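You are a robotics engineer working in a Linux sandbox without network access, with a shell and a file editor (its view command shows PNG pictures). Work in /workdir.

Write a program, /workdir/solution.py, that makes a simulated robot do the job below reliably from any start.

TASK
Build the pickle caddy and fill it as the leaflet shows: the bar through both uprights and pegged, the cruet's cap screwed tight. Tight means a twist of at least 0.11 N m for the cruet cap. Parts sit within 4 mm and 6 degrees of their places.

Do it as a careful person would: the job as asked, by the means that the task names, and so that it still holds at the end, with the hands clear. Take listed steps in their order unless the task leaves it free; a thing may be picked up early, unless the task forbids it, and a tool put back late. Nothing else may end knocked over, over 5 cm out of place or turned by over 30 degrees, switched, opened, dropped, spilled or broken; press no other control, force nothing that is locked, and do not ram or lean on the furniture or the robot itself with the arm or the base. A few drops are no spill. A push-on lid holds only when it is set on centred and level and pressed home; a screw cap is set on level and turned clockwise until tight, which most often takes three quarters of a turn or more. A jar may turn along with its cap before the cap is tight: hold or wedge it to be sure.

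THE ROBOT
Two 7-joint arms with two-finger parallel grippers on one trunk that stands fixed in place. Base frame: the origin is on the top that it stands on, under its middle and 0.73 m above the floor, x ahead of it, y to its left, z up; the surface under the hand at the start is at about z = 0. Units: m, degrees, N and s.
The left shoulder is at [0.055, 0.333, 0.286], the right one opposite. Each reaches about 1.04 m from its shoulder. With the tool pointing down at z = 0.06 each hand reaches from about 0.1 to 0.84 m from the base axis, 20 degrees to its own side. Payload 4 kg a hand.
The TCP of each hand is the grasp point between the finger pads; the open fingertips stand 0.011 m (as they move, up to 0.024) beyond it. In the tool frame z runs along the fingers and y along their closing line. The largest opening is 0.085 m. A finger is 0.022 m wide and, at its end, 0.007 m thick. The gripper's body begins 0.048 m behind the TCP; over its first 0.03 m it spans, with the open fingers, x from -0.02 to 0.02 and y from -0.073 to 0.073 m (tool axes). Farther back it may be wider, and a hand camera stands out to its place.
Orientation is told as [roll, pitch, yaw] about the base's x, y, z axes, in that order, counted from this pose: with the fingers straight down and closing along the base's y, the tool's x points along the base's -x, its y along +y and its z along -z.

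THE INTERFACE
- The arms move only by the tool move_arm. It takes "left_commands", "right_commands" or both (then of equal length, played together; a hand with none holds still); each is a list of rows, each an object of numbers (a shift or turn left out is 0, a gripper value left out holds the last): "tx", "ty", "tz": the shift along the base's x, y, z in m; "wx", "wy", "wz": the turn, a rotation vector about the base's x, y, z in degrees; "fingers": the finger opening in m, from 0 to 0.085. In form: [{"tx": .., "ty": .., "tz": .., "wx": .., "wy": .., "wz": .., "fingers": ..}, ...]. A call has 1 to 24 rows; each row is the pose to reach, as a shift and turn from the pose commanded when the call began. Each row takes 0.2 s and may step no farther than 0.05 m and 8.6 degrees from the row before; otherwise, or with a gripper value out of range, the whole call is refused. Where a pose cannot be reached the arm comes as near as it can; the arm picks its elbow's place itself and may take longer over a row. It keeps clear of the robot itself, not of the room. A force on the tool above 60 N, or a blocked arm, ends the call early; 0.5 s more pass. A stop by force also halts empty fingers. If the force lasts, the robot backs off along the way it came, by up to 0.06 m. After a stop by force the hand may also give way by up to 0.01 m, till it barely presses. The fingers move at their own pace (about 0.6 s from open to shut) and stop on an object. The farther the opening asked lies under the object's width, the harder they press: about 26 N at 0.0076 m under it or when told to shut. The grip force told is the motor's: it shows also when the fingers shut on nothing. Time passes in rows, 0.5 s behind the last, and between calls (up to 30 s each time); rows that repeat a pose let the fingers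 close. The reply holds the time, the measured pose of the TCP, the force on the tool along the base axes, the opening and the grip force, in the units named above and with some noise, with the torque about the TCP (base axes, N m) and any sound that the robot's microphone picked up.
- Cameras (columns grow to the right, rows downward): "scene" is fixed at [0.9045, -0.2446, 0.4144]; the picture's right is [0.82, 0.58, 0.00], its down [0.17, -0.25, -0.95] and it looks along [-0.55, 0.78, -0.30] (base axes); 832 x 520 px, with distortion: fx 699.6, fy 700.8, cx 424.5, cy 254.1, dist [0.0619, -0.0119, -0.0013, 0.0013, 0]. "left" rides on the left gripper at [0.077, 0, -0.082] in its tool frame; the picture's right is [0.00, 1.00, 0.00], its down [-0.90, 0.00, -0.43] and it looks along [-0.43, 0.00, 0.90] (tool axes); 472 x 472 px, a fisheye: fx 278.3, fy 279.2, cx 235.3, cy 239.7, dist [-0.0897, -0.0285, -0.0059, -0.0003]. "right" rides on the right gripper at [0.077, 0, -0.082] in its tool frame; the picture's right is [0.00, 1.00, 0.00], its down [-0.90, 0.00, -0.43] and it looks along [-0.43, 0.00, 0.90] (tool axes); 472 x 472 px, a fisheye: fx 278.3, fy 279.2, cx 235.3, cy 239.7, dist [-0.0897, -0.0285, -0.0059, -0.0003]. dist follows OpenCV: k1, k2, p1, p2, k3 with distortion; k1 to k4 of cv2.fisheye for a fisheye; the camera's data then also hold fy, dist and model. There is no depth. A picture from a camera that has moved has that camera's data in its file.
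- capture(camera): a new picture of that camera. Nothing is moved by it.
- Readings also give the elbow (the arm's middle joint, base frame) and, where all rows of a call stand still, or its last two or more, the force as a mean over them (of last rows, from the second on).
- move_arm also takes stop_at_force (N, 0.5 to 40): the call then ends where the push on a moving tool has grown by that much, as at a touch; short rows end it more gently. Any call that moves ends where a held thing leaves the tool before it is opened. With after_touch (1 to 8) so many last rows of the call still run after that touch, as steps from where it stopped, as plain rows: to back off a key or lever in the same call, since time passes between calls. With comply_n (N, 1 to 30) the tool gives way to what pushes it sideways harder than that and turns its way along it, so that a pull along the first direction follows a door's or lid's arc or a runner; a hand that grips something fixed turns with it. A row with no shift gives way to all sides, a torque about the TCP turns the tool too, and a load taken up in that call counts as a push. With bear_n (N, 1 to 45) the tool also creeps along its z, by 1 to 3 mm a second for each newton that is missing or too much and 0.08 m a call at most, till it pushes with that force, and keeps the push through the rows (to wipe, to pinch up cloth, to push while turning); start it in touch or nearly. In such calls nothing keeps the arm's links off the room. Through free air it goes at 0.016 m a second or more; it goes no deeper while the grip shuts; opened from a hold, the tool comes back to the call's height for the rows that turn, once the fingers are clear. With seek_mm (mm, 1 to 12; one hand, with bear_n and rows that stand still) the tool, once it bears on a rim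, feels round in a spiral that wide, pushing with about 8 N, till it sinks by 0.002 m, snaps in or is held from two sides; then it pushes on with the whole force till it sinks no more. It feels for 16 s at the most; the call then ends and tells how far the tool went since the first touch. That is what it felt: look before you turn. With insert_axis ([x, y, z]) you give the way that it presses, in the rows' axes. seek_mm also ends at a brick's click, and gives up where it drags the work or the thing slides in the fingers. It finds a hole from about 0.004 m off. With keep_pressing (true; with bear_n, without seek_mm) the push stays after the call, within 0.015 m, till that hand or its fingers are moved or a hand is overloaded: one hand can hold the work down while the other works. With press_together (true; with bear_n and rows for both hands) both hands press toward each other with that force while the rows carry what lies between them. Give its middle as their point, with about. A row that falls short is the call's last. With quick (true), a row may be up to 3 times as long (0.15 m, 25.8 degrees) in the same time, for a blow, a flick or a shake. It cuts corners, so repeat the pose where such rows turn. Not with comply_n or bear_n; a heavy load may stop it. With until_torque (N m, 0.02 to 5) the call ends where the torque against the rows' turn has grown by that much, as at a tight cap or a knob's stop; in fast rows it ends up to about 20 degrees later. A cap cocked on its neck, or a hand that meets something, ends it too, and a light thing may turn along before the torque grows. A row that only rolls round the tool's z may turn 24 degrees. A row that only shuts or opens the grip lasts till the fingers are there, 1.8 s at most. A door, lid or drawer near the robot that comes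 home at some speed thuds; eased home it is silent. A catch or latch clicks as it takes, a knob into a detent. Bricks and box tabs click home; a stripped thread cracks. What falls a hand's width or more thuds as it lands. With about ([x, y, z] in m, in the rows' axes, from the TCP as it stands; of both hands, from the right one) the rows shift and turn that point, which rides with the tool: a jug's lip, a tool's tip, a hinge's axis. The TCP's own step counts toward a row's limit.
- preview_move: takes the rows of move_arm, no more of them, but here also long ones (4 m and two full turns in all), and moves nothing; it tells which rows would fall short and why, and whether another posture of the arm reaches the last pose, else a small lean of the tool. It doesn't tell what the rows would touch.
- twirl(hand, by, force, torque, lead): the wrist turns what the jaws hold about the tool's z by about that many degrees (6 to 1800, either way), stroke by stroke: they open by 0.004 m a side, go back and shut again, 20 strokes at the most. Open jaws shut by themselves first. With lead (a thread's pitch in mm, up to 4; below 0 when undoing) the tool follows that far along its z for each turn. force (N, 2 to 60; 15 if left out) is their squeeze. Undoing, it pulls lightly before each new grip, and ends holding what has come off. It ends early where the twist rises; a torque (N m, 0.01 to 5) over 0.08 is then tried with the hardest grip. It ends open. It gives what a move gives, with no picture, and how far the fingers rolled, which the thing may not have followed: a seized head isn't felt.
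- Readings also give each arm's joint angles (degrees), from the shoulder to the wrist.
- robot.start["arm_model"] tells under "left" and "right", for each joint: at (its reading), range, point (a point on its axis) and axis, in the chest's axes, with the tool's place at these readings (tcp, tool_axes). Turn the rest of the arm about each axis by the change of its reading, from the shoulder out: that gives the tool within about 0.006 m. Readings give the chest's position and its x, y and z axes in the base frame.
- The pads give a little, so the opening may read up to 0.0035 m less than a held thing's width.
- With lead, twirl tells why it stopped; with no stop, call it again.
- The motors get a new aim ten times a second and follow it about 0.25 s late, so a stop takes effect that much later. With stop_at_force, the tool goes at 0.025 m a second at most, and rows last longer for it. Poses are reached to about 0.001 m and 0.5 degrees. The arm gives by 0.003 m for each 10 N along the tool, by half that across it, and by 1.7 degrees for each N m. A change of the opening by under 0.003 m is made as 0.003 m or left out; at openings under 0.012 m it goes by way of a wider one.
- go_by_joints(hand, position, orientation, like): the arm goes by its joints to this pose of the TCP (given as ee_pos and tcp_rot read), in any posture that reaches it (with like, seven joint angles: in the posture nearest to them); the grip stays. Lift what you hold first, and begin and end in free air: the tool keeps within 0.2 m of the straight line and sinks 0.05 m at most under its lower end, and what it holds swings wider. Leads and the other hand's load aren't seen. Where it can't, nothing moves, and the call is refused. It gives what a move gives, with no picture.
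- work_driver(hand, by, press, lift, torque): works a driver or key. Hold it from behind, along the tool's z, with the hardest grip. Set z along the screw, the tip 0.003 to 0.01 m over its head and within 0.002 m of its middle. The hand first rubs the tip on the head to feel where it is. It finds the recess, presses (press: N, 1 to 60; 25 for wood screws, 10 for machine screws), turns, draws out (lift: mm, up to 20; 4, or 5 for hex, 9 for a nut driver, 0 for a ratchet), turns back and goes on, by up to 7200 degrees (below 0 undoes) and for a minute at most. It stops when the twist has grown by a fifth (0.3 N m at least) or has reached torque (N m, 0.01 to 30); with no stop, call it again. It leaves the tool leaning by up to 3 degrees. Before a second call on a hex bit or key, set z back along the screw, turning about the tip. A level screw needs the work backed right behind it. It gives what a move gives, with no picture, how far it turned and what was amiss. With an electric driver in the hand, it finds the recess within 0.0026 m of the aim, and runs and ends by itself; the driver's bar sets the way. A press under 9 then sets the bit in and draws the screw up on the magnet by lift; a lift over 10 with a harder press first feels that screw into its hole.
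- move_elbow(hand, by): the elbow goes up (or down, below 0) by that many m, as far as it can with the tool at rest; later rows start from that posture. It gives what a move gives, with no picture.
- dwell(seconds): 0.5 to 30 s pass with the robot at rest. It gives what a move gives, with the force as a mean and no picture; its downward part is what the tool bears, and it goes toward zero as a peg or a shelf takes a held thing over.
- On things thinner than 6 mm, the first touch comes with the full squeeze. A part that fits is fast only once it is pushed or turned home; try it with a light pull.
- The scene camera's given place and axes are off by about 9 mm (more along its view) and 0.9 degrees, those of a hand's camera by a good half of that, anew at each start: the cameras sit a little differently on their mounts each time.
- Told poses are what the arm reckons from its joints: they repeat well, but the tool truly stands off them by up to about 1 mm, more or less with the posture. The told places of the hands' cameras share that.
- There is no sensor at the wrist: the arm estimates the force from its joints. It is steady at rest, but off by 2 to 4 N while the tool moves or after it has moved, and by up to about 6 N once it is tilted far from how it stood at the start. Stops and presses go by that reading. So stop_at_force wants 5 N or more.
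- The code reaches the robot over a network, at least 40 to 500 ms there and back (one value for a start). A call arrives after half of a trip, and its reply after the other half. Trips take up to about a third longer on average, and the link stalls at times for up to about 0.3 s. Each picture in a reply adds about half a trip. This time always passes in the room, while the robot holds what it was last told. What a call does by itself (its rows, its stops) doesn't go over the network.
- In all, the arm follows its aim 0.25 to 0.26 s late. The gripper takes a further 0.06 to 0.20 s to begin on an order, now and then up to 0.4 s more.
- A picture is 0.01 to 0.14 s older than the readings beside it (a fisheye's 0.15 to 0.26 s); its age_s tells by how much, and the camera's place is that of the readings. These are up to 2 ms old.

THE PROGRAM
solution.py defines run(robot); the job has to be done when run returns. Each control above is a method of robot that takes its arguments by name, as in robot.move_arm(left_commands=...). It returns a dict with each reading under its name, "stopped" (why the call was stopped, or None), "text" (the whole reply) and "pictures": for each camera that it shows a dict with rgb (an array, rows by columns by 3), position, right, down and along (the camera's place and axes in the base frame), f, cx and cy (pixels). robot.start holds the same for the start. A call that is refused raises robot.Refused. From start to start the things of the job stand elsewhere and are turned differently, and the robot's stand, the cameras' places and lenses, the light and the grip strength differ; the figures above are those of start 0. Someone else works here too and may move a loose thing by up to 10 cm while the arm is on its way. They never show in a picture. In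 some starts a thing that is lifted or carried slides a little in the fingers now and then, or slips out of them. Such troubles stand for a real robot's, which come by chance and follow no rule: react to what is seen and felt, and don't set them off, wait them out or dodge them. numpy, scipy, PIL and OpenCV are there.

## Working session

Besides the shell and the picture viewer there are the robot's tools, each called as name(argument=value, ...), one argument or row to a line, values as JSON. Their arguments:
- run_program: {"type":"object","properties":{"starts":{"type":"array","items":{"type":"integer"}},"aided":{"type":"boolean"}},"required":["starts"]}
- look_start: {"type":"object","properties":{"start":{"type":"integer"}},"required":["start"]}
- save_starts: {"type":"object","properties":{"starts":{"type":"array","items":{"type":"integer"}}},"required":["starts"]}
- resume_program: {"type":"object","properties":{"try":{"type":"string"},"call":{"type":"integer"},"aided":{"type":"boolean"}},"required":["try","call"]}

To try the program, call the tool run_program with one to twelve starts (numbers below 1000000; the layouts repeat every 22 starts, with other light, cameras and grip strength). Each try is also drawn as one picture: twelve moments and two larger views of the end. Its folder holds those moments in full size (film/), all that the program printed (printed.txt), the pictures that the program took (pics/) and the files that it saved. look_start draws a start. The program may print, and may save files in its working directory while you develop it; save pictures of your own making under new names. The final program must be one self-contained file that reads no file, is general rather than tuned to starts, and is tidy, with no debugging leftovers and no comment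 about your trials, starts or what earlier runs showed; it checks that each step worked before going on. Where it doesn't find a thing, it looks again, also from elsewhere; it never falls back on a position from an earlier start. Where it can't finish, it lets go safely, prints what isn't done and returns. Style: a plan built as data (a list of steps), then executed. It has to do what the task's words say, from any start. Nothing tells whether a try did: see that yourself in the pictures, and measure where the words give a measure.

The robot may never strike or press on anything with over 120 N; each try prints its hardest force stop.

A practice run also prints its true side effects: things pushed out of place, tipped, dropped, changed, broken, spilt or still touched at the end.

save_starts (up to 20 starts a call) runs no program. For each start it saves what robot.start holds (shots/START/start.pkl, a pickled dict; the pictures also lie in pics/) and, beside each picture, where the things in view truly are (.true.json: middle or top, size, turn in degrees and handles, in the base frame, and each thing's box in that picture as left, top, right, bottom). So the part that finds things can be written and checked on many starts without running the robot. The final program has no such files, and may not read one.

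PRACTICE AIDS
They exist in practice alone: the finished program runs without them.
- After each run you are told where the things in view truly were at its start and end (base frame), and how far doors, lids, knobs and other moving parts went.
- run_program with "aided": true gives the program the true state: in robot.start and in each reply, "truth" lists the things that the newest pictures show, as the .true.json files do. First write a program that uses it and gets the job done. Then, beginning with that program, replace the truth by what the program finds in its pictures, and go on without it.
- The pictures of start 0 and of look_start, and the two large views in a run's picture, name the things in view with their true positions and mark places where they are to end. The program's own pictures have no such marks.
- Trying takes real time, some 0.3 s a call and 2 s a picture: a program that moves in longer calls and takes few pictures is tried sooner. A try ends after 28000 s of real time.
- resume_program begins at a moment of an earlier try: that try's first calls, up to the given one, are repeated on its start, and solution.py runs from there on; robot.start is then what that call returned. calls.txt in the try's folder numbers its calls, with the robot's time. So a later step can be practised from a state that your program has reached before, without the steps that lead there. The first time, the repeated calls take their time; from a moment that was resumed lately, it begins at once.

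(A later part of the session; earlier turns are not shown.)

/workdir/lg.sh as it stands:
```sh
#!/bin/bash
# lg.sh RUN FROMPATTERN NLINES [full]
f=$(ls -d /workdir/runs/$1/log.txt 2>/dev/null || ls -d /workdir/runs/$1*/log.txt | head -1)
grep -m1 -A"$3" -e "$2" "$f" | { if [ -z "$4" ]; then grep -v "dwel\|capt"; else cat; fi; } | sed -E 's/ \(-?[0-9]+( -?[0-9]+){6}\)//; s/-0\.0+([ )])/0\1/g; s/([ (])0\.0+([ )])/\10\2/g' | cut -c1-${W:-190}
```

```bash
cd /workdir && cat src/70_steps.py
```

```text
# ---------------------------------------------------------------- putting a part into its seat

HOVER = 8 * MM
NUDGES = np.array([(0, 0), (0, 0), (1.7, 0), (-1.7, 0), (0, 1.7), (0, -1.7), (3.4, 0), (-3.4, 0)]) * MM


@dataclass
class Step:
    """What is done with a part: its place (mm) on another part, how deep (mm) that lies, and the push home (N)."""
    action: callable
    part: str
    on: str
    place: tuple
    depth: float = 0.0
    push: float = 0.0

    def seat(self, worker):
        return worker.things[self.on].pose @ frame(np.multiply(self.place, MM))


def see_bar(worker, views, lengthwise):
    """Fits the bar, which lies loose in the windows and may have slid so far (mm) along them."""
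    bar = worker.things["bar"]
    belief = Belief(bar.pose, (lengthwise, 1, 0.01), (0.01, 0.01, 0.3), bar.pose[:3, :3])
    fit(bar, views, belief, worker.others(bar), (5, 3, 2, 2))
    worker.note_seat(bar)


def aim(worker, step):
    """After a fresh look: the tool's pose that has the load in its seat."""
    view = worker.look_at_base() if step.on in PARTS else worker.look()
    worker.check_load(view)
    if step.on == "bar":
        see_bar(worker, [view], 0.01)  # the peg hides the end of the bar, so only its sides tell
    return worker.tool_for(step.seat(worker))


def insert(worker, step):
    """Lowers the load into its seat; where it lands on the rim, it tries again a little to the side."""
    depth = step.depth * MM
    for ahead, aside in NUDGES:
        for _ in range(2):
            goal = aim(worker, step)
            offset = worker.arm.pose[:3, 3] - goal[:3, 3]
            if norm(offset[:2]) < 6 * MM and offset[2] > depth + 2 * MM:
                break
            worker.travel(shifted(goal, (depth + HOVER) * Z))
        goal = shifted(goal, ahead * np.cross(Z, goal[:3, 1]) + aside * goal[:3, 1])
        worker.move(shifted(goal, (depth + 3 * MM) * Z), 5 * MM, stop_at_force=TOUCH + 2)
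        worker.move(shifted(goal, -2 * MM * Z), 2 * MM, stop_at_force=TOUCH)
        deep_enough = max((depth - worker.slide) / 2, 3 * MM)
        if deep_enough < worker.arm.pose[2, 3] - goal[2, 3] < depth - 3 * MM:
            worker.move(shifted(goal, -2 * MM * Z), 2 * MM, stop_at_force=TOUCH)
        if worker.arm.pose[2, 3] - goal[2, 3] < deep_enough:
            return
        worker.move(shifted(goal, (depth + HOVER) * Z), 10 * MM)
    raise Trouble(f"the {step.part} did not go into its seat")


def lies_at(thing, pose):
    """Whether the thing is at the pose, or a little deeper, as a cap is that has been turned."""
    seated = thing.at(aligned(thing, pose))
    offset, angle = thing.centre - seated.centre, gap_between(seated.pose, thing.pose)[1]
    return norm(offset[:2]) < 3 * MM and -9 * MM < offset[2] < 3 * MM and angle < 5 * DEG


def is_seated(worker, step, views):
    """Whether the views show the part in its seat."""
    thing = worker.things[step.part]
    thing.pose = aligned(thing, step.seat(worker))
    seen = thing.at(thing.pose)
    score = fit(seen, views, Belief(thing.pose, (0.5, 0.5, 0.5), (0.5, 0.5, 0.5)), worker.others(thing))
    return score >= 0.33 and lies_at(seen, thing.pose)


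def check_seat(worker, step):
    """Makes sure that the part is in its seat; in doubt it looks from other sides."""
    thing = worker.things[step.part]
    worker.seats.pop(step.part, None)
    if not (is_seated(worker, step, [worker.look_at_base()]) or is_seated(worker, step, worker.look_at(thing))):
        raise Trouble(f"the {thing.name} does not sit in its seat")
    worker.note_seat(thing)


def bring(worker, step, views):
    worker.fetch(worker.things[step.part], views, step.seat(worker), step.depth * MM + SAG)
    insert(worker, step)
    if step.push:
        worker.press(step.push, [worker.arm.pose] * 4)
    worker.ease_off()
    worker.let_go()


def put_in(worker, step):
    """Puts the part into its seat. One that has fallen over is first stood in its rack again, if it has one."""
    views, rack = worker.inspect(step.part), f"rack of {step.part}"
    thing = worker.things[step.part]
    if lies_at(thing, step.seat(worker)):
        worker.note_seat(thing)
        return
    if rack in worker.things and tilt_of(thing.pose) > 45 * DEG:
        bring(worker, Step(bring, step.part, rack, (0, 0, 0), depth=16), views)
        views = worker.inspect(step.part)
    bring(worker, step, views)
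    check_seat(worker, step)


# ---------------------------------------------------------------- screwing the cap on

THREAD_LENGTH, THREAD_PITCH = 6.5 * MM, 3 * MM
CAP_GRIP = Grip((0, 0, 9), 5, 32)
TIGHT = 0.125


def free_stroke(worker, cap_pose):
    """The tool's pose on the cap from which it can turn farthest clockwise, and how far."""
    others = [thing for thing in worker.things.values() if thing.name not in ("cap", "cruet")]
    step, tools = 5, [frame(cap_pose[:3, 3]) @ CAP_GRIP.tool(-spin, 0) for spin in range(0, 360, 5)]
    costs = [strain(tool) if gaps(hand_points(tool, 42 * MM), others).min() > 3 * MM else np.inf for tool in tools]
    offers = [(np.roll(costs, -first)[:count + 1].max() - count / 2, first, count)
              for first in range(len(tools)) for count in range(6, 19)]
    cost, first, count = min(offers)
    if cost == np.inf:
        raise Trouble("there is no room to turn the cap")
    return tools[first], count * step * DEG


def turn_cap(worker, start, angle, push, wedge=0.0):
    """One stroke: takes the cap, bears on it and turns it clockwise; gives the twist that it bore at the end.

    Bearing down keeps the cruet from turning along, and leaning it by the wedge jams it in its well.
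    """
    arm, cap = worker.arm, worker.things["cap"]

    def grasp():
        return frame(carry(cap.pose, CAP_GRIP.tool(0, 0)[:3, 3]), start[:3, :3])

    worker.move(grasp(), 10 * MM)
    if not worker.see_base([worker.look()]):
        worker.find_base()
        worker.travel(backed(grasp(), 35 * MM))
    worker.move(grasp(), 10 * MM)
    worker.close_on(cap, CAP_GRIP)
    worker.note_seat(cap)
    foot = worker.things["cruet"].pose[:3, 3] + 9 * MM * Z
    worker.move(shifted(turned(arm.pose, turn(-wedge * worker.base.pose[:3, 0]), foot), -0.3 * MM * push * Z))
    worker.press(push, [arm.pose] * 2 + line(arm.pose, arm.pose @ frame(rotation=turn(angle * Z))))
    loaded = arm.torque[2]
    worker.ease_off()
    twist = loaded - arm.torque[2]
    worker.let_go(0)
    return twist


def screw_on(worker, step):
    """Sets the cap on, runs it down its thread, and tightens it till three strokes have met the full twist."""
    def risen(rise):
        return replace(step, place=np.add(step.place, max(rise, 0) / MM * Z))

    def note_cap(rise):
        worker.things[step.part].pose = risen(rise).seat(worker)
        worker.note_seat(worker.things[step.part])

    def known_rise():
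        return worker.things[step.part].pose[2, 3] - step.seat(worker)[2, 3]

    if step.part in worker.seats:
        check_seat(worker, risen(known_rise()))
    else:
        put_in(worker, replace(risen(THREAD_LENGTH), push=TOUCH))
    rise, twists = known_rise(), []
    start, angle = free_stroke(worker, step.seat(worker))
    worker.travel(backed(start, 40 * MM), 42 * MM)
    while rise > 0.7 * MM:
        turn_cap(worker, start, angle, 9)
        rise -= THREAD_PITCH * angle / (2 * np.pi)
        note_cap(rise)
    while len(twists) < 12 and sum(twist >= TIGHT for twist in twists) < 3:
        twists.append(turn_cap(worker, start, min(angle, 45 * DEG), step.push, min(3 + len(twists), 6) * DEG))
        note_cap(0)
    worker.move(backed(worker.arm.pose, APPROACH), 15 * MM)
    check_seat(worker, step)
    if max(twists) < TIGHT:
        print("not done: the cap is screwed down, but was not felt to be tight")


# ---------------------------------------------------------------- threading the bar

BAR_END, OUTER_FACE, INNER_FACE = 125 * MM, 93 * MM, 83 * MM
BALANCED = BAR_END - SLOT_X * MM
BAR_GRIP = Grip((24, 0, 0), 5, 16, (180,))
HALF_TURN = frame(rotation=turn(np.pi * Z))
WINDOW_NUDGES = np.array([(0, 0), (0, 1.5), (0, -1.5), (1.5, 0), (-1.5, 0), (0, 3), (0, -3), (1.5, 1.5), (-1.5, -1.5),
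                          (-1.5, 1.5), (1.5, -1.5), (0, 4.5), (0, -4.5)]) * MM


def window_line(worker, direction):
    """The pose midway between the two windows whose x runs through them, about in that direction."""
    middle = worker.base.pose @ frame((6 + WINDOW_Z) * MM * Z)
    return middle if middle[:3, 0] @ direction > 0 else middle @ HALF_TURN


def bar_with_tip_at(worker, direction, tip):
    return window_line(worker, direction) @ frame((tip - BAR_END) * X)


def tip_place(worker, direction):
    """How far along the line of the windows the bar's leading end is."""
    return local(window_line(worker, direction), worker.things["bar"].centre)[0] + BAR_END


def enter_window(worker, direction, face):
    """Pushes the bar's tip into the window in that face; where it butts, it tries again a little off."""
    for aside, up in WINDOW_NUDGES:
        view = worker.look()
        worker.see_base([view])
        worker.check_load(view)
        pivot = window_line(worker, direction) @ frame((face - 2 * SLOT_X * MM) * X)
        nudge = swing(pivot[:3, 0], pivot[:3, :3] @ (2 * SLOT_X * MM, aside, up))
        bars = [bar_with_tip_at(worker, direction, face + depth * MM) for depth in (-6, -3, 16)]
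        before, near, within = (worker.tool_for(turned(bar, nudge, pivot[:3, 3])) for bar in bars)
        worker.move(before, 10 * MM)
        worker.move(near)
        worker.move(within, 2 * MM, stop_at_force=6)
        worker.see_base([worker.look()])
        if tip_place(worker, direction) > face + 12.5 * MM:
            worker.note_seat(worker.load)
            return True
        worker.move(shifted(worker.arm.pose, -14 * MM * pivot[:3, 0]), 4 * MM)
    return False


def slide_bar(worker, direction, tip):
    """Slides the bar along the windows till its tip is there."""
    for _ in range(3):
        goal = worker.tool_for(bar_with_tip_at(worker, direction, tip))
        worker.move(goal, 5 * MM, stop_at_force=9)
        worker.see_base([worker.look()])
        if abs(tip_place(worker, direction) - tip) < 1.2 * MM:
            return


def rest_bar(worker):
    """Leaves the bar lying on the sills."""
    bar = worker.load
    worker.move(shifted(worker.arm.pose, -0.5 * MM * Z))
    worker.note_seat(bar)
    worker.let_go()


def ways_to_thread(worker, pose):
    """The ways to bring the bar from that pose to a window: the hold, the bar's pose for it and the direction."""
    bar, ways = worker.things["bar"], []
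    others = worker.others(bar)
    for lying, direction in itertools.product((pose, pose @ HALF_TURN), np.outer((1, -1), worker.base.pose[:3, 0])):
        entry = bar_with_tip_at(worker, direction, -OUTER_FACE - 8 * MM)
        room = gaps(carry(entry @ frame(-10 * MM * X), BAR.skin), others).min()
        hold = room > 8 * MM and find_hold(bar.at(lying), [entry], others, [BAR_GRIP], worker.failed_takes, 32)
        if hold and strain(shifted(hold.leave, 135 * MM * direction)) < np.inf:
            ways.append((hold, lying, direction))
    return sorted(ways, key=lambda way: way[0].cost)


def start_bar(worker):
    """Takes the bar from the table and pushes it through the first window till it balances there."""
    for _ in range(3):
        views, bar = worker.inspect("bar"), worker.things["bar"]
        ways = ways_to_thread(worker, bar.pose)
        if ways:
            break
        worker.set_right(bar, views, lambda pose: ways_to_thread(worker, pose))
    else:
        raise Trouble("there is no way to bring the bar to a window")
    hold, bar.pose, direction = ways[0]
    worker.take(bar, hold, views)
    worker.carry_to(hold.leave)
    worker.look_at_base()
    worker.travel(worker.tool_for(bar_with_tip_at(worker, direction, -OUTER_FACE - 8 * MM)))
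    if not enter_window(worker, direction, -OUTER_FACE):
        raise Trouble("the bar does not go into the first window")
    slide_bar(worker, direction, BALANCED)
    rest_bar(worker)


def find_resting_bar(worker):
    """Fits the bar in the windows, where it may have tipped either way and slid along; gives the views."""
    bar = worker.things["bar"]
    views = worker.look_at(bar)
    worker.see_base(views)
    windows, others = aligned(bar, window_line(worker, X)), worker.others(bar)

    def trial(slid, pitch):
        along, leeway = local(windows, bar.centre)[0] + slid * MM, 2 if pitch else 0.01
        sill, resting = carry(windows, np.sign(along) * SLOT_X * MM * X), windows @ frame((along, 0, -0.5 * MM))
        seen = bar.at(turned(resting, turn(pitch * DEG * resting[:3, 1]), sill))
        belief = Belief(seen.pose, (3, 0.2, 0.01), (0.01, leeway, 3), seen.pose[:3, :3], sill)
        score = fit(seen, views, belief, others, (9, 6, 4, 2.5, 2))
        return score - 0.03 * leeway - 0.1 * bool(slid) - 0.15 * wrong_marks(seen, views, others), seen.pose

    score, pose = best(trial(slid, pitch) for slid in range(-42, 43, 7) for pitch in (0, -5, 5))
    if score < 0.35:
        del worker.seats["bar"]
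        raise Trouble("the bar is no longer in the window")
    bar.pose = pose
    worker.note_seat(bar)
    return views


def centre_bar(worker, views):
    """Takes the bar between the uprights and slides it on through the second window to the middle."""
    bar = worker.things["bar"]
    direction = worker.base.centre - bar.centre
    direction, goal = window_line(worker, direction)[:3, 0], aligned(bar, window_line(worker, direction))
    along = local(bar.pose, (bar.centre + goal[:3, 3]) / 2)[0] / MM
    grips = [Grip((along, 0, 0), 5, 16, (0,)), Grip((-along, 0, 0), 5, 16, (180,))]
    hold = find_hold(bar, [goal], worker.others(bar), grips, worker.failed_takes, 20)
    if not hold:
        raise Trouble("the bar cannot be reached between the uprights")
    worker.take(bar, hold, views)
    worker.note_seat(bar)
    through = tip_place(worker, direction) > OUTER_FACE
    if not through:
        worker.move(worker.tool_for(bar_with_tip_at(worker, direction, tip_place(worker, direction))), 3 * MM)
        slide_bar(worker, direction, INNER_FACE - 8 * MM)
        through = enter_window(worker, direction, INNER_FACE)
    slide_bar(worker, direction, BAR_END if through else BALANCED)
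    rest_bar(worker)


def thread_bar(worker, step):
    if step.part not in worker.seats:
        start_bar(worker)
    for _ in range(5):
        views, bar, seat = find_resting_bar(worker), worker.things[step.part], step.seat(worker)
        if norm(bar.centre - seat[:3, 3]) < 2 * MM:
            bar.pose = aligned(bar.at(seat), bar.pose)
            worker.note_seat(bar)
            return
        centre_bar(worker, views)
    raise Trouble("the bar does not come to the middle")


def put_peg_in(worker, step):
    """Looks closely at the end of the bar, which has to stand out far enough, and puts the peg into the hole there."""
    for _ in range(3):
        views = worker.look_at(Thing("peg", PEG, pose=step.seat(worker)))
        worker.see_base(views)
        see_bar(worker, views, 3)
        if abs(worker.seats["bar"][0, 3]) < 2.8 * MM:
            break
        centre_bar(worker, views)
    put_in(worker, step)


# ---------------------------------------------------------------- the job, in the leaflet's order

PLAN = [
    Step(put_in, "upright 1", "base", (-SLOT_X, 0, 6), depth=18, push=14),
    Step(put_in, "upright 2", "base", (SLOT_X, 0, 6), depth=18, push=14),
    Step(put_in, "white crock", "base", (*WELLS["white crock"][:2], 6), depth=18, push=10),
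    Step(put_in, "blue crock", "base", (*WELLS["blue crock"][:2], 6), depth=18, push=10),
    Step(put_in, "white lid", "white crock", (0, 0, 46), depth=6, push=30),
    Step(put_in, "blue lid", "blue crock", (0, 0, 46), depth=6, push=30),
    Step(put_in, "cruet", "base", (*WELLS["cruet"][:2], 6), depth=18, push=10),
    Step(screw_on, "cap", "cruet", (0, 0, 62), depth=5.5, push=15),
    Step(put_in, "shaker", "base", (*WELLS["shaker"][:2], 6), depth=18, push=10),
    Step(thread_bar, "bar", "base", (0, 0, 130)),
    Step(put_peg_in, "peg 1", "bar", (-PEG_X, 0, -14), depth=22),
    Step(put_peg_in, "peg 2", "bar", (PEG_X, 0, -14), depth=22),
]


def carry_out(worker, step, tries=8):
    """Does one step, starting it afresh after a trouble; tells whether it is done."""
    worker.failed_takes.clear()
    for attempt in range(tries):
        try:
            if attempt:
                worker.recover()
            worker.find_strays()
            step.action(worker, step)
            return True
        except (Trouble, worker.robot.Refused) as trouble:
            print(f"{step.part}: {trouble}")
    return False


def review(worker):
    """Looks the caddy over; gives the steps whose parts have left their seats. A part vouches for what it sits on."""
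    views, undone, vouched = worker.find_base(), [], {step.on for step in PLAN}
    for step in (step for step in PLAN if step.part not in vouched):
        if not (is_seated(worker, step, views) or is_seated(worker, step, worker.look_at(worker.things[step.part]))):
            del worker.seats[step.part]
            undone.append(step)
    return undone


def run(robot):
    worker, to_do = Worker(robot), list(PLAN)
    try:
        worker.survey()
        for _ in range(2):
            while to_do and carry_out(worker, to_do[0]):
                to_do.pop(0)
            if to_do:
                break
            to_do = review(worker)
            if not to_do:
                break
    except (Trouble, robot.Refused) as trouble:
        print(trouble)
    worker.withdraw()
    print("not done: " + ", ".join(step.part for step in to_do) if to_do else "the caddy is built and filled")
```

```bash
cd /workdir && cat src/60_work.py src/58_hand.py
```

```text
# ---------------------------------------------------------------- looking, taking and leaving

WORK_AREA = np.array([[0.03, 0.06], [0.68, 1.24]])
SURVEY = [frame((x, y, z), tool_axes(yaw * DEG, lean * DEG * X)) for x, y, z, yaw, lean in (
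    (0.30, 0.85, 0.28, -10, 0), (0.33, 0.62, 0.28, -20, 0), (0.33, 0.40, 0.28, -90, 0),
    (0.34, 0.22, 0.28, -110, 0), (0.37, 0.40, 0.28, -180, 0), (0.36, 0.64, 0.28, -180, 0),
    (0.34, 0.86, 0.28, -180, 0), (0.28, 0.95, 0.26, -260, 15))]
SEARCH_ORDER = ("upright 1", "upright 2", "bar", "shaker", "cruet", "blue lid", "blue crock", "white crock",
                "white lid", "cap", "peg 1", "peg 2")
GLIMPSED, SEEN, WELL_SEEN = 0.2, 0.42, 0.62
HELPER_PARKED = frame((0.40, 0.22, 0.33), tool_axes(0))
HELPER_POSTURE = [18, 7, 0, 95, 0, 78, 162]
CRAMPED, HELPER_REACH = 0.135, 0.79


def overlooks(point):
    """Tool poses from which the camera looks down on the point from three sides."""
    turns = [tool_axes(heading(point - SHOULDER) - np.pi + roll * DEG) for roll in (-110, -5, 100)]
    return [frame(point - 0.05 * axes[:, 0] + 0.22 * Z, axes) for axes in turns]


class Worker(Hand):
    """The left hand with its camera, what it knows of the room, and the right hand as its helper."""

    def __init__(self, robot):
        super().__init__(robot, "left")
        self.robot, self.mount, self.helper = robot, Mount(), Hand(robot, "right")
        self.things = {"table": Thing("table", TABLE, pose=frame(2 * X)),
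                       "column": Thing("column", COLUMN, pose=frame(SHOULDER * (1, 1, 0))),
                       "right column": Thing("column", COLUMN, pose=frame(SHOULDER * (1, -1, 0)))}
        self.strays, self.failed_takes = set(), []

    @property
    def base(self):
        return self.things["base"]

    def note_seat(self, thing):
        """Remembers where the thing sits on the base, so that it moves along with the base."""
        self.seats[thing.name] = inverse(self.base.pose) @ thing.pose

    def note_rack(self, thing):
        """Remembers the rack that the thing stands in, if it does."""
        if thing.solid in RACKS and tilt_of(thing.pose) < 10 * DEG and thing.pose[2, 3] < BOARD_TOP + 3 * MM:
            place = frame((*thing.pose[:2, 3], BOARD_TOP), turn(heading(thing.pose[:3, 0]) * Z))
            self.things[f"rack of {thing.name}"] = Thing("rack", RACKS[thing.solid], pose=place)

    # ---- looking

    def look(self):
        """Takes a picture, and notes which loose parts it does not show where they were."""
        self.arm.rest()
        self.follow()
        picture = self.robot.capture(camera="left")["pictures"]["left"]
        view = View(picture, self.arm.pose, self.arm.opening, self.mount)
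        loose = [thing for thing in self.others(self.load) if thing.name in set(SEARCH_ORDER) - set(self.seats)]
        self.strays.update(thing.name for thing in loose if missing(thing, view, self.others(thing)))
        return view

    def look_from(self, tools):
        views = []
        for tool in tools:
            self.travel(tool)
            views.append(self.look())
        return views

    def look_at(self, thing):
        return self.look_from(viewpoints(thing, self.others(thing), self.arm.opening, self.arm.pose))

    def area(self, around=None, reach=140 * MM):
        """The part of the table that is worth searching, all of it or about a point."""
        area = np.minimum(WORK_AREA, (self.things["table"].pose[0, 3], np.inf))
        return area if around is None else np.clip(around[:2] + [[-reach], [reach]], *area)

    def find(self, thing, views, enough, count=3):
        """Searches the table for the thing and keeps its pose if it fits well enough."""
        results = search(thing, views, self.others(thing), self.area(), count)
        if not results or results[0][0] < enough:
            return False
        thing.pose = results[0][1]
        self.things[thing.name] = thing
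        return True

    def learn_mount(self, base, views):
        """Fits the base and the camera's mount together, from several first guesses at the mount."""
        def trial(x, y):
            seen, self.mount.offset = base.at(base.pose), frame((x * MM, y * MM, 0))
            score = fit(seen, views, at_rest(seen), (), (14, 10, 7, 5, 3, 2, 2), self.mount)
            return score, seen.pose, self.mount.offset

        _, base.pose, self.mount.offset = best(trial(x, y) for x in (0, -8, 8) for y in (0, -8, 8))

    def survey(self):
        """Looks over the table, learns how the camera sits, and finds the board and the parts."""
        self.helper.move(HELPER_PARKED)
        self.arm.set_opening(WIDE_OPEN)
        views = self.look_from(SURVEY)
        board, base = Thing("board", BOARD, "black"), Thing("base", *PARTS["base"])
        if not all(self.find(thing, views, 0.05, 1) for thing in (board, base)):
            raise Trouble("the board and the base are not to be seen")
        close = self.look_from(overlooks(base.centre))
        self.learn_mount(base, close)
        base.pose = match(base, close, [board])[1]
        views += close
        board.pose = match(board, views, [base])[1]
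        self.things["table"].pose = frame(table_edge(views, board) * X)
        self.things["leaflet"] = Thing("leaflet", LEAFLET_STAND, pose=leaflet_pose(views, board))
        for name in SEARCH_ORDER:
            self.find(Thing(name, *PARTS[name]), views, GLIMPSED)
        for solid in RACKS:  # of two like parts, each goes to the end of the base that is nearer to it
            twins = [thing for thing in self.things.values() if thing.solid is solid]
            poses = sorted((twin.pose for twin in twins), key=lambda pose: local(base.pose, pose[:3, 3])[0])
            for twin, pose in zip(twins, poses):
                twin.pose = pose
                self.note_rack(twin)
        fit(base, views, at_rest(base), self.others(base), (4, 3, 2, 2), self.mount)

    def locate(self, thing, views):
        """Fits the thing in close views: where it was believed to be, or else nearby."""
        def likelier(plain, odd):
            """An odd pose has to differ from a plain one, and to fit much better."""
            skin = thing.solid.skin
            apart = norm(carry(aligned(thing.at(plain[1]), odd[1]), skin) - carry(plain[1], skin)).max()
            return odd if apart > 2.5 * MM and odd[0] > max(plain[0] + 0.15, SEEN) else plain

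        def distance(pose):
            return norm(thing.at(pose).centre - thing.centre)

        others, loose = self.others(thing), thing.at(thing.pose)
        loose_score = fit(loose, views, Belief(thing.pose, (4, 4, 4), (6, 6, 6)), others)
        loose_score -= 0.25 * wrong_marks(loose, views, others)
        score, pose = likelier(match(thing, views, others), (loose_score, loose.pose))
        if score < WELL_SEEN:
            results = [(score, pose)] + search(thing, views, others, self.area(thing.centre), 2, True)
            if norm(thing.centre - self.base.centre) < 0.25:
                results += search_base(thing, views, others, self.base)
            score, pose = max(results, key=lambda found: found[0] - 0.7 * distance(found[1]))
        if score < WELL_SEEN:
            score, pose = likelier((score, pose), tumbled(thing.at(pose), views, others))
        if score >= GLIMPSED:
            thing.pose = pose
        return score

    def likely_poses(self, thing):
        """Where to look for the thing: where it is believed to be, then where a search of the whole table points."""
        if thing.pose is not None:
            yield thing.pose
        self.travel(SURVEY[0], WIDE_OPEN)
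        results = search(thing, self.look_from(SURVEY), self.others(thing), self.area(), 5)
        yield from (pose for score, pose in results[:3] if score >= GLIMPSED)

    def inspect(self, name):
        """Finds a part from close by; gives the views."""
        thing = self.things.get(name) or Thing(name, *PARTS[name])
        for pose in self.likely_poses(thing):
            thing.pose, self.things[name] = pose, thing
            for _ in range(2):
                believed, views = thing.centre, self.look_at(thing)
                if views and self.locate(thing, views) >= SEEN and norm(thing.centre - believed) < 40 * MM:
                    self.strays.discard(name)
                    return views
        raise Trouble(f"the {name} is not to be seen")

    def find_strays(self):
        """Looks for the parts that have left their places, so that the hand keeps clear of them."""
        for name in sorted(self.strays - set(self.seats)):
            thing = self.things[name]
            views = self.look_at(thing)
            if views:
                self.locate(thing, views)
        self.strays.clear()

    def see_base(self, views):
        """Fits the base anew, and with it all that has been put into it; tells whether it was seen."""
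        base, others = self.base, self.others(self.base)

        def trial(shift, yaw):
            thing = base.at(shifted(turned(base.pose, turn(yaw * DEG * Z), base.centre), shift))
            return fit(thing, views, at_rest(thing), others, (7, 4, 2.5, 2)), thing.pose

        score, pose = trial(0, 0)
        if score < 0.72:
            nearby = [trial(8 * MM * level(way), yaw) for way in spread(0, 2 * np.pi, 61 * DEG) for yaw in (-3, 3)]
            nearby += [trial(way * along * MM * base.pose[:3, 0], 0) for along in range(8, 48, 7) for way in (-1, 1)]
            score, pose = best([(score, pose)] + nearby)
        if score >= 0.45:
            self.move_base(pose)
        return score >= 0.45

    def move_base(self, pose):
        self.base.pose = pose
        for name, seat in self.seats.items():
            if self.things[name] is not self.load:
                self.things[name].pose = pose @ seat

    def find_base(self):
        """Rises and looks down on the base, searching round about if it has gone; gives the views."""
        base = self.base
        self.move(shifted(self.arm.pose, max(0.24 - self.arm.pose[2, 3], 0) * Z), 25 * MM)
        views = self.look_from(overlooks(base.centre))
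        if not self.see_base(views):
            others = [other for other in self.others(base) if other.name not in self.seats]
            for _, pose in search(base, views, others, self.area(base.centre, 250 * MM), 1):
                self.move_base(aligned(base, pose))
            if not self.see_base(views):
                raise Trouble("the base is not to be seen")
        return views

    def look_at_base(self):
        """A view that shows the base: from where the hand is, or else from above."""
        view = self.look()
        return view if self.see_base([view]) else self.find_base()[-1]

    def see_load(self, view):
        """Fits the load in the fingers; tells whether it was seen there. If not, it is taken to hang far down."""
        load, others, closing = self.load, self.others(self.load), view.tool[:3, 1]
        taken, across = view.tool @ self.as_taken, unit(np.cross(closing, Z))
        pinch = carry(taken, np.multiply(self.grip.point, MM))
        axes = np.column_stack([across, closing, np.cross(across, closing)])

        def trial(slide, swung):
            thing = load.at(shifted(turned(taken, turn(swung * DEG * closing), pinch), -slide * MM * Z))
            swings = swung or (slide and load.solid is BAR)
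            shifts, turns = (0.03, 1, 3) if slide else (1, 1, 0.03), (0.03, 3 if swings else 0.03, 0.1)
            belief = Belief(thing.pose, shifts, turns, axes, pinch)
            return fit(thing, [view], belief, others, (5, 3, 2, 2)) - 0.1 * bool(slide) - 0.2 * bool(swung), thing.pose

        results = [trial(0, 0)]
        if best(results)[0] < 0.6:
            results += [trial(slide, 0) for slide in (3, 7, 11, 15, 19, 24)]
        if best(results)[0] < 0.35:
            results += [trial(slide, swung) for slide in (0, 4, 10) for swung in (-6, 6, -14, 14)]
        score, pose = best(results)
        seen = score > 0.25 or load.solid.round
        load.pose = pose if seen else shifted(taken, -35 * MM * Z)
        self.in_hand = inverse(view.tool) @ load.pose
        return seen

    def check_load(self, view):
        if not self.see_load(view):
            raise Trouble(f"the {self.load.name} hangs askew in the fingers")

    # ---- taking and leaving

    def take(self, thing, hold, views):
        """Grips the thing as the hold says, after a last look from just above it."""
        on_thing, others, seen = inverse(thing.pose) @ hold.take, self.others(thing), thing.at(thing.pose)
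        self.failed_takes.append(hold.take)
        self.travel(backed(hold.take, APPROACH), hold.grip.opening)
        view = self.look()
        score = fit(seen, [view], at_rest(thing), others)
        if score < 0.25 or norm(np.cross(seen.centre - thing.centre, unit(view.eye - thing.centre))) > 3 * MM:
            self.failed_takes.pop()
            raise Trouble(f"the {thing.name} is no longer where it was")
        fit(thing, views + [view], at_rest(thing), others, (3, 2, 2))
        self.note_rack(thing)
        self.come_down(thing, thing.pose @ on_thing)
        self.close_on(thing, hold.grip)
        self.failed_takes.pop()

    def free_spots(self, thing, reach):
        """Spots on the board, within that reach of the right shoulder, with room for the thing; the handiest first."""
        board, half_width, offers = self.things["board"], min(thing.solid.high[:2].max(), 40 * MM), []
        others = [other for other in self.others(thing) if other.solid not in (BOARD, TABLE)]
        for x, y in itertools.product(spread(-0.12, 0.11, 20 * MM), spread(-0.33, 0.33, 20 * MM)):
            spot = carry(board.pose, np.array([x, y, BOARD_TOP]))
            room = gaps(spot + np.outer((15, 50, 100), Z) * MM, others, 0.1).min() - half_width
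            cost = strain(frame(spot + 50 * MM * Z, tool_axes(heading(spot - SHOULDER) - np.pi)))
            if room > 15 * MM and cost < np.inf and norm(spot[:2] - SHOULDER[:2] * (1, -1)) < reach:
                offers.append((2 * cost - 30 * min(room, 60 * MM) + 2 * norm(spot - thing.centre), spot))
        spots = []
        for _, spot in sorted(offers, key=lambda offer: offer[0]):
            if len(spots) < 5 and all(norm(spot - other) > 70 * MM for other in spots):
                spots.append(spot)
        return spots

    def better_rests(self, thing, reach=np.inf):
        """Poses on the board from which the thing is easier to take, the best kind first."""
        solid, spots = thing.solid, self.free_spots(thing, reach)
        if solid.round:
            leaning = [[turn(tilt * DEG * level(way * DEG)) for way in range(45, 360, 90)] for tilt in (25, 38, 45)]
            lying = [swing(Z, level(way * DEG)) for way in (-135, -90, 180, -45, 135, 0)]
            kinds = [[np.eye(3)], *leaning, lying] if solid in (LID, CAP) else [[np.eye(3)], lying]
        else:
            face = thing.pose[:3, 2 if solid is BAR else 0]
            flat = swing(face, np.copysign(1, face[2]) * Z) @ thing.pose[:3, :3]
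            kinds = [[turn(yaw * Z) @ flat for yaw in np.radians([90, -90, 180, 0, 45, -45])]]
        board = self.things["board"]
        others = [other for other in self.others(thing) if other.solid not in (BOARD, TABLE)]
        for rotations, spot in itertools.product(kinds, spots):
            for pose in settled(solid, np.array(rotations), spot, [board]):
                if gaps(carry(pose, solid.skin), others).min() > 12 * MM:
                    yield pose

    def put_down(self, goal):
        self.see_load(self.look())
        super().put_down(goal)

    def get_help(self, thing, shallower=0.0):
        """Has the right hand bring the thing into the open, with grips so much (mm) shallower; tells if it could."""
        helper = self.helper
        helper.things = {name: other.at(mirrored(other.pose)) for name, other in self.things.items()}
        twin = helper.things[thing.name]
        goals = map(mirrored, self.better_rests(thing, HELPER_REACH))
        grips = [replace(grip, depth=grip.depth - shallower) for grip in GRIPS[thing.solid]]
        hold = find_hold(twin, goals, helper.others(twin), grips, self.failed_takes)
        if not hold:
            return False
        self.travel(SURVEY[0])
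        helper.arm.take_posture(HELPER_PARKED, HELPER_POSTURE)
        self.failed_takes.append(hold.take)
        del helper.things["column"]  # it cannot be passed over, and the robot keeps the hand off it anyway
        try:
            helper.travel(backed(hold.take, APPROACH), hold.grip.opening)
            helper.arm.raise_elbow()
            helper.come_down(twin, hold.take)
            helper.close_on(twin, hold.grip)
            helper.carry_to(shifted(hold.leave, 25 * MM * Z))
            helper.put_down(hold.goal)
            self.failed_takes.pop()
        finally:
            helper.withdraw()
            helper.travel(HELPER_PARKED)
            thing.pose = mirrored(twin.pose)
        return True

    def drag(self, thing):
        """Bears on the thing with the shut fingers and drags it into the open; tells if it could."""
        found = find_drag(thing, self.others(thing))
        if not found:
            return False
        tool, shift = found
        self.travel(backed(tool, APPROACH), SHUT)
        self.come_down(thing, backed(tool, 8 * MM))
        self.move(shifted(tool, -4 * MM * Z), 2 * MM, stop_at_force=TOUCH)
        self.press(TOUCH, [self.arm.pose] * 2 + line(self.arm.pose, shifted(self.arm.pose, shift), 2.5 * MM))
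        self.move(backed(self.arm.pose, APPROACH), 15 * MM)
        thing.pose = shifted(thing.pose, shift)
        return True

    def set_right(self, thing, views, leads_on):
        """Takes a thing that lies awkwardly and sets it down in a pose that leads on, or at least in another."""
        def differs(pose):
            shift, angle = thing.at(pose).centre - thing.centre, angle_between(pose[:3, 2], thing.pose[:3, 2])
            return norm(shift) > 60 * MM or angle > 60 * DEG

        cramped = norm((thing.centre - SHOULDER)[:2]) < CRAMPED
        if cramped and len(self.failed_takes) < 2 and self.get_help(thing):
            return
        rests = list(self.better_rests(thing))
        goals = itertools.chain(filter(leads_on, rests), filter(differs, rests))
        hold = find_hold(thing, goals, self.others(thing), GRIPS[thing.solid], self.failed_takes)
        if hold:
            self.take(thing, hold, views)
            self.carry_to(shifted(hold.leave, 25 * MM * Z))
            self.put_down(hold.goal)
        elif not (self.get_help(thing) or self.get_help(thing, 2.5) or self.drag(thing)):
            raise Trouble(f"the {thing.name} cannot be reached")

    def fetch(self, thing, views, goal, above):
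        """Brings the part to that height above the goal. A round part is first stood up."""
        grips = GRIPS[thing.solid]

        def leads_on(pose):
            if thing.solid in (LID, CAP) or (thing.solid.round and tilt_of(pose) < DEG):
                return True
            target = frame((*thing.at(pose).centre[:2], BOARD_TOP)) if thing.solid.round else goal
            return find_hold(thing.at(pose), [target], self.others(thing), grips)

        for _ in range(4):
            hold, others = None, self.others(thing)
            if not thing.solid.round:
                hold = find_hold(thing, [goal], others, grips, self.failed_takes)
            elif tilt_of(thing.pose) < 2 * DEG:
                hold = find_hold(thing, [goal], others, grips[:1], self.failed_takes, 0 if thing.solid is CAP else 20)
            if hold:
                self.take(thing, hold, views)
                self.carry_to(shifted(hold.leave, above * Z))
                return
            self.set_right(thing, views, leads_on)
            views = self.inspect(thing.name)
        raise Trouble(f"the {thing.name} could not be set right")


# ---------------------------------------------------------------- a hand and its load

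TOUCH = 7
SAG = 22 * MM  # the room that is left under a load, as it may slide down in the fingers


def aligned(thing, target):
    """The target pose, spun as far as the thing's symmetry allows toward how it is turned now."""
    if thing.solid.round:
        return frame(target[:3, 3], swing(thing.pose[:3, 2], target[:3, 2]) @ thing.pose[:3, :3])
    return min((target @ frame(rotation=turn(spin * Z)) for spin in (0, np.pi)),
               key=lambda pose: gap_between(pose, thing.pose)[1])


class Hand:
    """An arm that moves among known things, and the load that it holds."""

    def __init__(self, robot, side):
        self.arm, self.things, self.seats = Arm(robot, side), {}, {}
        self.load = self.grip = self.in_hand = self.as_taken = self.taken_from = None

    @property
    def slide(self):
        """How far the load has slid down in the fingers."""
        return (self.arm.pose @ (self.as_taken - self.in_hand))[2, 3]

    def others(self, thing):
        return [other for other in self.things.values() if other is not thing]

    def follow(self):
        """Keeps the load's pose up with the hand, and notices when it has slipped out."""
        if self.load is None:
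            return
        self.load.pose = self.arm.pose @ self.in_hand
        if self.arm.opening < (self.grip.width - 5) * MM:
            self.load.pose = landed(self.load, self.others(self.load))
            name, self.load = self.load.name, None
            raise Trouble(f"the {name} slipped out of the fingers")

    def move(self, goal, step=45 * MM, **options):
        """Goes straight to the goal; tells whether nothing stopped the hand."""
        finished = self.arm.move(goal, step, **options)
        self.follow()
        return finished

    def travel(self, goal, opening=None):
        """Goes to the goal over whatever is in the way."""
        for _ in range(2):
            body = [hand_points(frame(), width) for width in {self.arm.opening, opening or self.arm.opening}]
            if self.load:
                load = carry(self.in_hand, self.load.solid.skin)
                body += [load, load - SAG * self.arm.pose[2, :3], load - SAG * goal[2, :3]]
            self.arm.play(rows_through(route(self.arm.pose, goal, np.vstack(body), self.others(self.load))), opening)
            self.follow()
            distance, angle = gap_between(self.arm.pose, goal)
            if distance < 4 * MM and angle < 3 * DEG:
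                return
            if self.arm.stopped or norm(self.arm.force) > 12:
                break
        raise Trouble("the hand did not get to its goal")

    def tool_for(self, target):
        """The tool's pose that has the load at the target."""
        return aligned(self.load, target) @ inverse(self.in_hand)

    def come_down(self, thing, tool):
        """Goes the last bit of the way to that pose on the thing, feeling for what may be in the way."""
        self.move(backed(tool, 0.8 * APPROACH))
        self.move(tool, 5 * MM, stop_at_force=TOUCH + 1)
        if gap_between(self.arm.pose, tool)[0] > 3.5 * MM:
            raise Trouble(f"the hand was held up on its way to the {thing.name}")

    def close_on(self, thing, grip):
        self.arm.set_opening((grip.width - 8) * MM)
        if not -4.5 < self.arm.opening / MM - grip.width < 2.5:
            self.arm.set_opening(grip.opening)
            raise Trouble(f"the fingers did not close on the {thing.name} as they should")
        self.load, self.grip, self.taken_from = thing, grip, thing.pose
        self.in_hand = self.as_taken = inverse(self.arm.pose) @ thing.pose
        self.seats.pop(thing.name, None)

    def carry_to(self, tool):
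        """Draws the load gently up and out of what it stands in, and brings it to that pose of the tool."""
        self.move(shifted(self.arm.pose, 24 * MM * Z), 6 * MM)
        self.travel(tool)

    def let_go(self, retreat=APPROACH):
        self.load = None
        self.arm.set_opening((self.grip.width + 9) * MM)
        goal = backed(self.arm.pose, retreat)
        if retreat and not self.move(goal, 15 * MM):
            self.move(goal, 15 * MM)

    def put_down(self, goal):
        """Lowers the load from just above the goal till it touches, and leaves it there."""
        self.move(shifted(self.tool_for(goal), 20 * MM * Z), 10 * MM)
        self.move(shifted(self.tool_for(goal), -(6 * MM + self.slide) * Z), 2 * MM, stop_at_force=TOUCH)
        self.let_go()

    def press(self, force, poses):
        """Plays the poses while the tool bears down with that force."""
        self.arm.play(poses, bear_n=force, insert_axis=[0.0, 0.0, -1.0])
        self.follow()

    def ease_off(self):
        """Takes the push off the tool."""
        for _ in range(3):
            if self.arm.force[2] > 3.5:
                self.move(shifted(self.arm.pose, 0.3 * MM * self.arm.force[2] * Z))

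    def recover(self):
        """Puts back whatever the hand still holds, and lifts the hand clear."""
        if not self.load:
            self.move(backed(self.arm.pose, 30 * MM), 15 * MM)
        elif self.load.name in self.seats:
            self.let_go()
        else:
            self.move(shifted(self.arm.pose, (25 * MM + self.slide) * Z), 8 * MM)
            self.travel(shifted(self.taken_from @ inverse(self.in_hand), 25 * MM * Z))
            self.put_down(self.taken_from)

    def withdraw(self):
        """Leaves the hand empty and clear of the work."""
        try:
            self.recover()
        except Trouble:
            if self.load:
                self.move(shifted(self.arm.pose, -self.load.centre[2] * Z), 3 * MM, stop_at_force=TOUCH)
                self.let_go()
        self.move(shifted(self.arm.pose, max(0.28 - self.arm.pose[2, 3], 0) * Z), 25 * MM)
```

```bash
cd /workdir && W=220 ./lg.sh 033_start86 "==== STEP cap" 90
```

```text
==== STEP cap call 253 t390
FIND_STRAYS set()
  #254 move 17  t394 (216.7 384.1 143.9) (17.2 -5.1 129.3) F(-0.6 -1.2 0.7) T(0.22 -0.03 -0.01) op55.5 
  #257 move 14  t399 (217.6 384.0 143.9) (-8.5 -16.1 -128.8) F(-1.7 -0.2 2.7) T(0.06 -0.29 0.07) op55.5 
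LOCATE 0.76 cap (178.4 371.5 14.0) T0.0 err(0.4 -0.5 0) trueT0 sc(81 76 43 25 55 45) cpu0
SET_RIGHT cap
  #260 move 18  t410 (299.9 850.0 279.9) (-0.1 0 -9.8) F(-1.2 0.3 0) T(-0.07 -0.28 -0.15) op55.5 
  #261 go_b 0 positi=[0.4, -0.22, 0.33] orient=[-0.0, 0.0, -0.0] like=[18, 7, 0, 95, 0, 78, 162] t411 (300.2 849.7 280.1) (-0.1 0 -9.8) F(-1.3 0.2 -0.2) T(-0.06 -0.28 -0.16) op55.5 
  #262 move R 18  t416 (192.0 359.9 77.2) (0 15.1 -41.3) F(0.2 -0.9 -0.9) T(0.15 0.01 -0.12) op50.0 
  #263 move 0 by=0.1 t416 (300.2 849.8 279.9) (-0.1 0 -9.8) F(-1.3 0.5 -0.5) T(-0.07 -0.31 -0.07) op55.5 ['right hand out of reach, approached as far as the arm can: row 1']
  #264 move R 1  t417 (190.6 360.9 67.5) (0 15.1 -41.2) F(2.2 -1.1 0.7) T(0.07 0.26 -0.17) op50.0 
  #265 move R 9 stop_a=8 t420 (182.3 368.3 28.1) (0 15.1 -41.2) F(2.0 -1.4 0.7) T(0.14 0.16 -0.08) op50.0 
  #266 move R 1  t421 (182.3 368.3 29.2) (0 15.2 -40.7) F(2.0 -2.8 1.6) T(0.21 0.10 -0.06) op31.4 
  #267 move R 4  t422 (182.9 368.1 53.3) (0.1 15.1 -40.7) F(1.7 -2.1 -1.8) T(0.16 0.15 -0.21) op31.4 
  #268 move R 14  t426 (355.7 383.1 65.5) (0 15.0 -105.0) F(2.1 -2.8 -1.8) T(0.41 0.05 -0.10) op31.4 
  #269 move R 1  t426 (356.6 384.2 61.2) (0 14.9 -105.0) F(2.1 -1.7 -0.2) T(0.04 0.35 0.14) op31.4 
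  #270 move R 14 stop_a=7 t430 (356.4 385.0 41.3) (0 15.2 -105.0) F(1.7 -1.0 0.9) T(0.16 0.07 0.19) op31.4 ["stopped in row 14 (right hand): the force on the tool changed by as much as was asked; the commanded pose now l
  #271 move R 1  t431 (355.6 384.2 41.6) (0 15.2 -105.0) F(1.0 0.1 -2.0) T(-0.09 -0.12 0.02) op40.7 
  #272 move R 4  t432 (352.4 371.1 89.9) (0 15.2 -105.0) F(1.9 -3.3 -1.2) T(0.36 0.05 -0.13) op40.7 
  #273 move R 2  t433 (350.8 364.0 119.6) (0 15.2 -105.0) F(2.7 -2.6 -2.1) T(0.44 0.34 -0.12) op40.7 
  #274 move R 7  t435 (350.6 364.2 279.6) (0 15.2 -105.0) F(4.0 -2.7 -1.4) T(0.32 0.43 0.05) op40.7 
  #275 move R 17  t439 (400.1 -220.5 329.7) (0.1 0.2 -0.3) F(2.4 -0.5 -2.4) T(-0.13 0.63 -0.14) op40.7 
GET_HELP True cap (357.6 389.9 26.1) T0.0 err(179.6 17.9 12.1) trueT0 sc() cpu6
  #276 move 17  t444 (357.4 389.0 122.2) (0 0.2 -90.1) F(-1.3 0.5 1.5) T(-0.24 -0.14 0.11) op55.5 
  #279 move 11  t448 (357.7 390.3 123.2) (-0.2 -0.3 -170.0) F(0.2 0.7 1.5) T(-0.31 -0.19 0.04) op55.5 
LOCATE 0.76 cap (357.4 389.1 26.0) T0.0 err(0.4 -0.9 0) trueT0 sc(78 76 28 23 43 43) cpu1
TAKE cap cost2.9 grip[0, 0, 8] tilt0 roll-46>-44
  #282 move 6  t452 (357.3 388.4 87.6) (0.3 -0.2 -123.6) F(-0.2 0 0.9) T(-0.16 0.17 -0.01) op50.3 
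  #285 move 1  t454 (356.4 389.4 78.1) (0 0.0 -125.2) F(-2.3 -0.6 0.5) T(0.18 -0.34 0.18) op50.3 
  #286 move 8 stop_a=8 t456 (357.7 389.3 37.7) (0 0.0 -125.6) F(-2.7 -1.1 0.9) T(-0.06 -0.32 -0.01) op50.3 
  #287 move 1  t457 (357.5 389.2 37.8) (0 0.0 -125.6) F(-2.4 -0.6 1.7) T(-0.11 -0.37 0.08) op31.4 
TAKE cap (357.3 389.0 26.0) T0.0 err(0.3 -1.0 0) trueT0 sc(82 80) cpu0
  #288 move 4  t459 (358.0 389.1 62.2) (0 0.1 -125.6) F(-0.3 0.3 0.9) T(-0.11 -0.16 -0.17) op31.4 
  #289 move 17  t463 (354.2 613.6 139.9) (-0.2 0.1 -92.7) F(-0.4 -0.8 1.0) T(0.03 -0.04 0.15) op31.4 
SEE_BASE base (390.6 649.2 24.0) T0.0 err(-0.4 -0.8 0) trueT0 yawerr0.2 sc(80) cpu0
SEE_LOAD True slide0 cap (354.0 613.2 128.2) T0.2 err(0 -0.8 0.2) trueT0 inhand(-0.4 -0.1 25.8)(0 0 -57.3) sc(80) cpu0
  #292 move 4 stop_a=9 t466 (355.1 613.7 120.4) (-0.2 0.1 -92.7) F(0.4 -1.1 2.1) T(0.20 0.09 0.06) op31.4 
  #293 move 6 stop_a=7 t467 (354.8 613.4 112.1) (0.2 0.1 -92.6) F(-0.7 -0.2 3.9) T(0.02 0.09 -0.06) op31.4 
INSERT height -0.2 sc(80 80) cpu0
  #294 move 4 bear_n=7 t469 (355.2 613.6 111.9) (0.2 0.1 -92.6) F(-1.5 -1.3 7.3) T(0.02 0.12 -0.08) op31.4 
  #295 move 1  t469 (354.7 613.3 112.0) (0.3 0.1 -92.6) F(-1.1 0 1.6) T(0.08 -0.10 -0.07) op31.4 
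  #296 move 1  t470 (354.7 613.3 111.8) (0.2 0 -92.6) F(-1.4 0.2 0.6) T(0.02 -0.07 -0.05) op40.7 
  #297 move 4  t472 (354.5 613.3 161.9) (0.2 0.1 -92.6) F(-1.3 1.5 0.6) T(-0.13 -0.29 -0.01) op40.3 
SEE_BASE base (390.6 649.3 24.0) T0.0 err(-0.4 -0.7 0) trueT0 yawerr0.2 sc(82) cpu0
IS_SEATED True cap (354.7 613.2 100.5) T0.0 err(0.7 -0.8 0.5) trueT0 sc(81) cpu0
  #300 move 12  t477 (354.1 613.0 147.3) (0.2 -0.1 -19.9) F(-2.5 0 0.0) T(-0.06 -0.34 -0.03) op40.3 
  #301 move 4  t478 (355.1 613.3 114.5) (-0.3 0.2 -19.9) F(-1.1 0.4 1.9) T(-0.14 -0.26 0.08) op40.3 
SEE_BASE base (391.3 650.0 24.0) T0.0 err(0.3 0 0) trueT0 yawerr0.2 sc(86) cpu0
  #304 move 1  t480 (355.4 613.1 113.5) (0.2 -0.1 -20.0) F(-0.3 -0.9 1.2) T(-0.03 -0.12 0.02) op40.3 
  #305 move 1  t481 (355.5 613.2 113.7) (0.2 -0.1 -20.0) F(-0.6 -0.7 1.5) T(0 -0.11 -0.04) op31.8 
  #306 move 1  t482 (355.6 613.4 113.5) (0.1 -0.1 -20.0) F(-1.1 -0.9 5.7) T(-0.10 -0.06 -0.06) op31.8 
  #307 move 14 bear_n=9 t485 (355.8 614.2 112.6) (0 0.3 -109.9) F(-2.5 -1.9 9.7) T(-0.12 0.20 -0.12) op31.8 
  #308 move 1  t486 (355.7 614.3 112.7) (0 0.3 -109.9) F(-1.3 -0.7 3.7) T(-0.10 0.14 -0.13) op31.8 
  #309 move 1  t487 (355.7 614.2 112.8) (0 0.3 -109.9) F(-0.6 -0.4 1.4) T(-0.08 0.11 -0.14) op31.8 
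  #310 move 1  t488 (355.7 614.2 112.7) (0 0.3 -109.9) F(-0.5 -0.4 1.2) T(-0.07 0.14 -0.14) op41.1 
TURN_CAP twist 0.020 angle 90 [(-36.0, 0.055, 0), (70.0, 0.1, 0)] sc(86) cpu0
  #311 move 12  t491 (354.5 613.2 113.7) (0.1 -0.1 -20.1) F(-1.5 -1.2 1.7) T(0.15 -0.28 0.05) op41.1 
SEE_BASE base (391.3 649.9 24.0) T0.0 err(0.3 -0.1 0) trueT0 yawerr0.2 sc(86) cpu0
  #314 move 1  t493 (355.6 614.0 112.7) (0.1 -0.1 -19.8) F(-1.3 -0.9 2.4) T(0.11 0.10 0.04) op41.1 
  #315 move 1  t494 (355.5 613.9 112.7) (0 -0.1 -19.8) F(-1.1 -1.2 2.4) T(0.20 0.06 -0.03) op31.8 
  #316 move 1  t494 (355.8 614.3 112.4) (-0.1 -0.1 -19.8) F(-1.9 -1.2 6.2) T(0.10 0.07 0) op31.8 
  #317 move 14 bear_n=9 t498 (355.8 614.4 111.1) (0.2 0.2 -109.5) F(-1.2 -1.2 9.1) T(0.01 -0.07 0.08) op31.8 
  #318 move 1  t499 (355.7 614.3 111.2) (0.3 0.2 -109.5) F(-0.1 0.7 3.2) T(-0.06 0.01 0.04) op31.8 
  #319 move 1  t500 (355.8 614.4 109.9) (-0.1 -0.2 -109.5) F(-2.1 0.9 1.6) T(-0.22 -0.26 -0.07) op41.1 
TURN_CAP twist 0.040 angle 90 [(-39.0, 0.055, 0), (-20.0, 0.099, 0)] sc(86) cpu0
  #320 move 12  t502 (355.5 613.0 112.9) (0.2 0.1 -20.2) F(-0.7 -1.0 1.8) T(0.13 -0.21 -0.04) op41.1 
SEE_BASE base (391.4 649.9 24.0) T0.0 err(0.4 -0.1 0) trueT0 yawerr0.2 sc(86) cpu0
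  #323 move 1  t504 (355.8 613.8 112.1) (0.2 0.1 -19.8) F(-0.5 0.2 1.3) T(0.06 -0.17 0.11) op41.1 
  #324 move 1  t506 (355.8 613.5 112.1) (0.1 0.1 -19.8) F(-0.1 -0.2 1.6) T(-0.21 0.03 0.12) op31.8 
  #325 move 1  t506 (355.9 613.9 111.9) (0 0.0 -19.8) F(-0.7 0.4 4.8) T(-0.31 -0.05 0) op31.8 
  #326 move 14 bear_n=9 t510 (355.8 614.6 110.4) (0.1 0.1 -109.7) F(-2.3 0.8 7.7) T(-0.01 0.06 0.09) op31.8 
```

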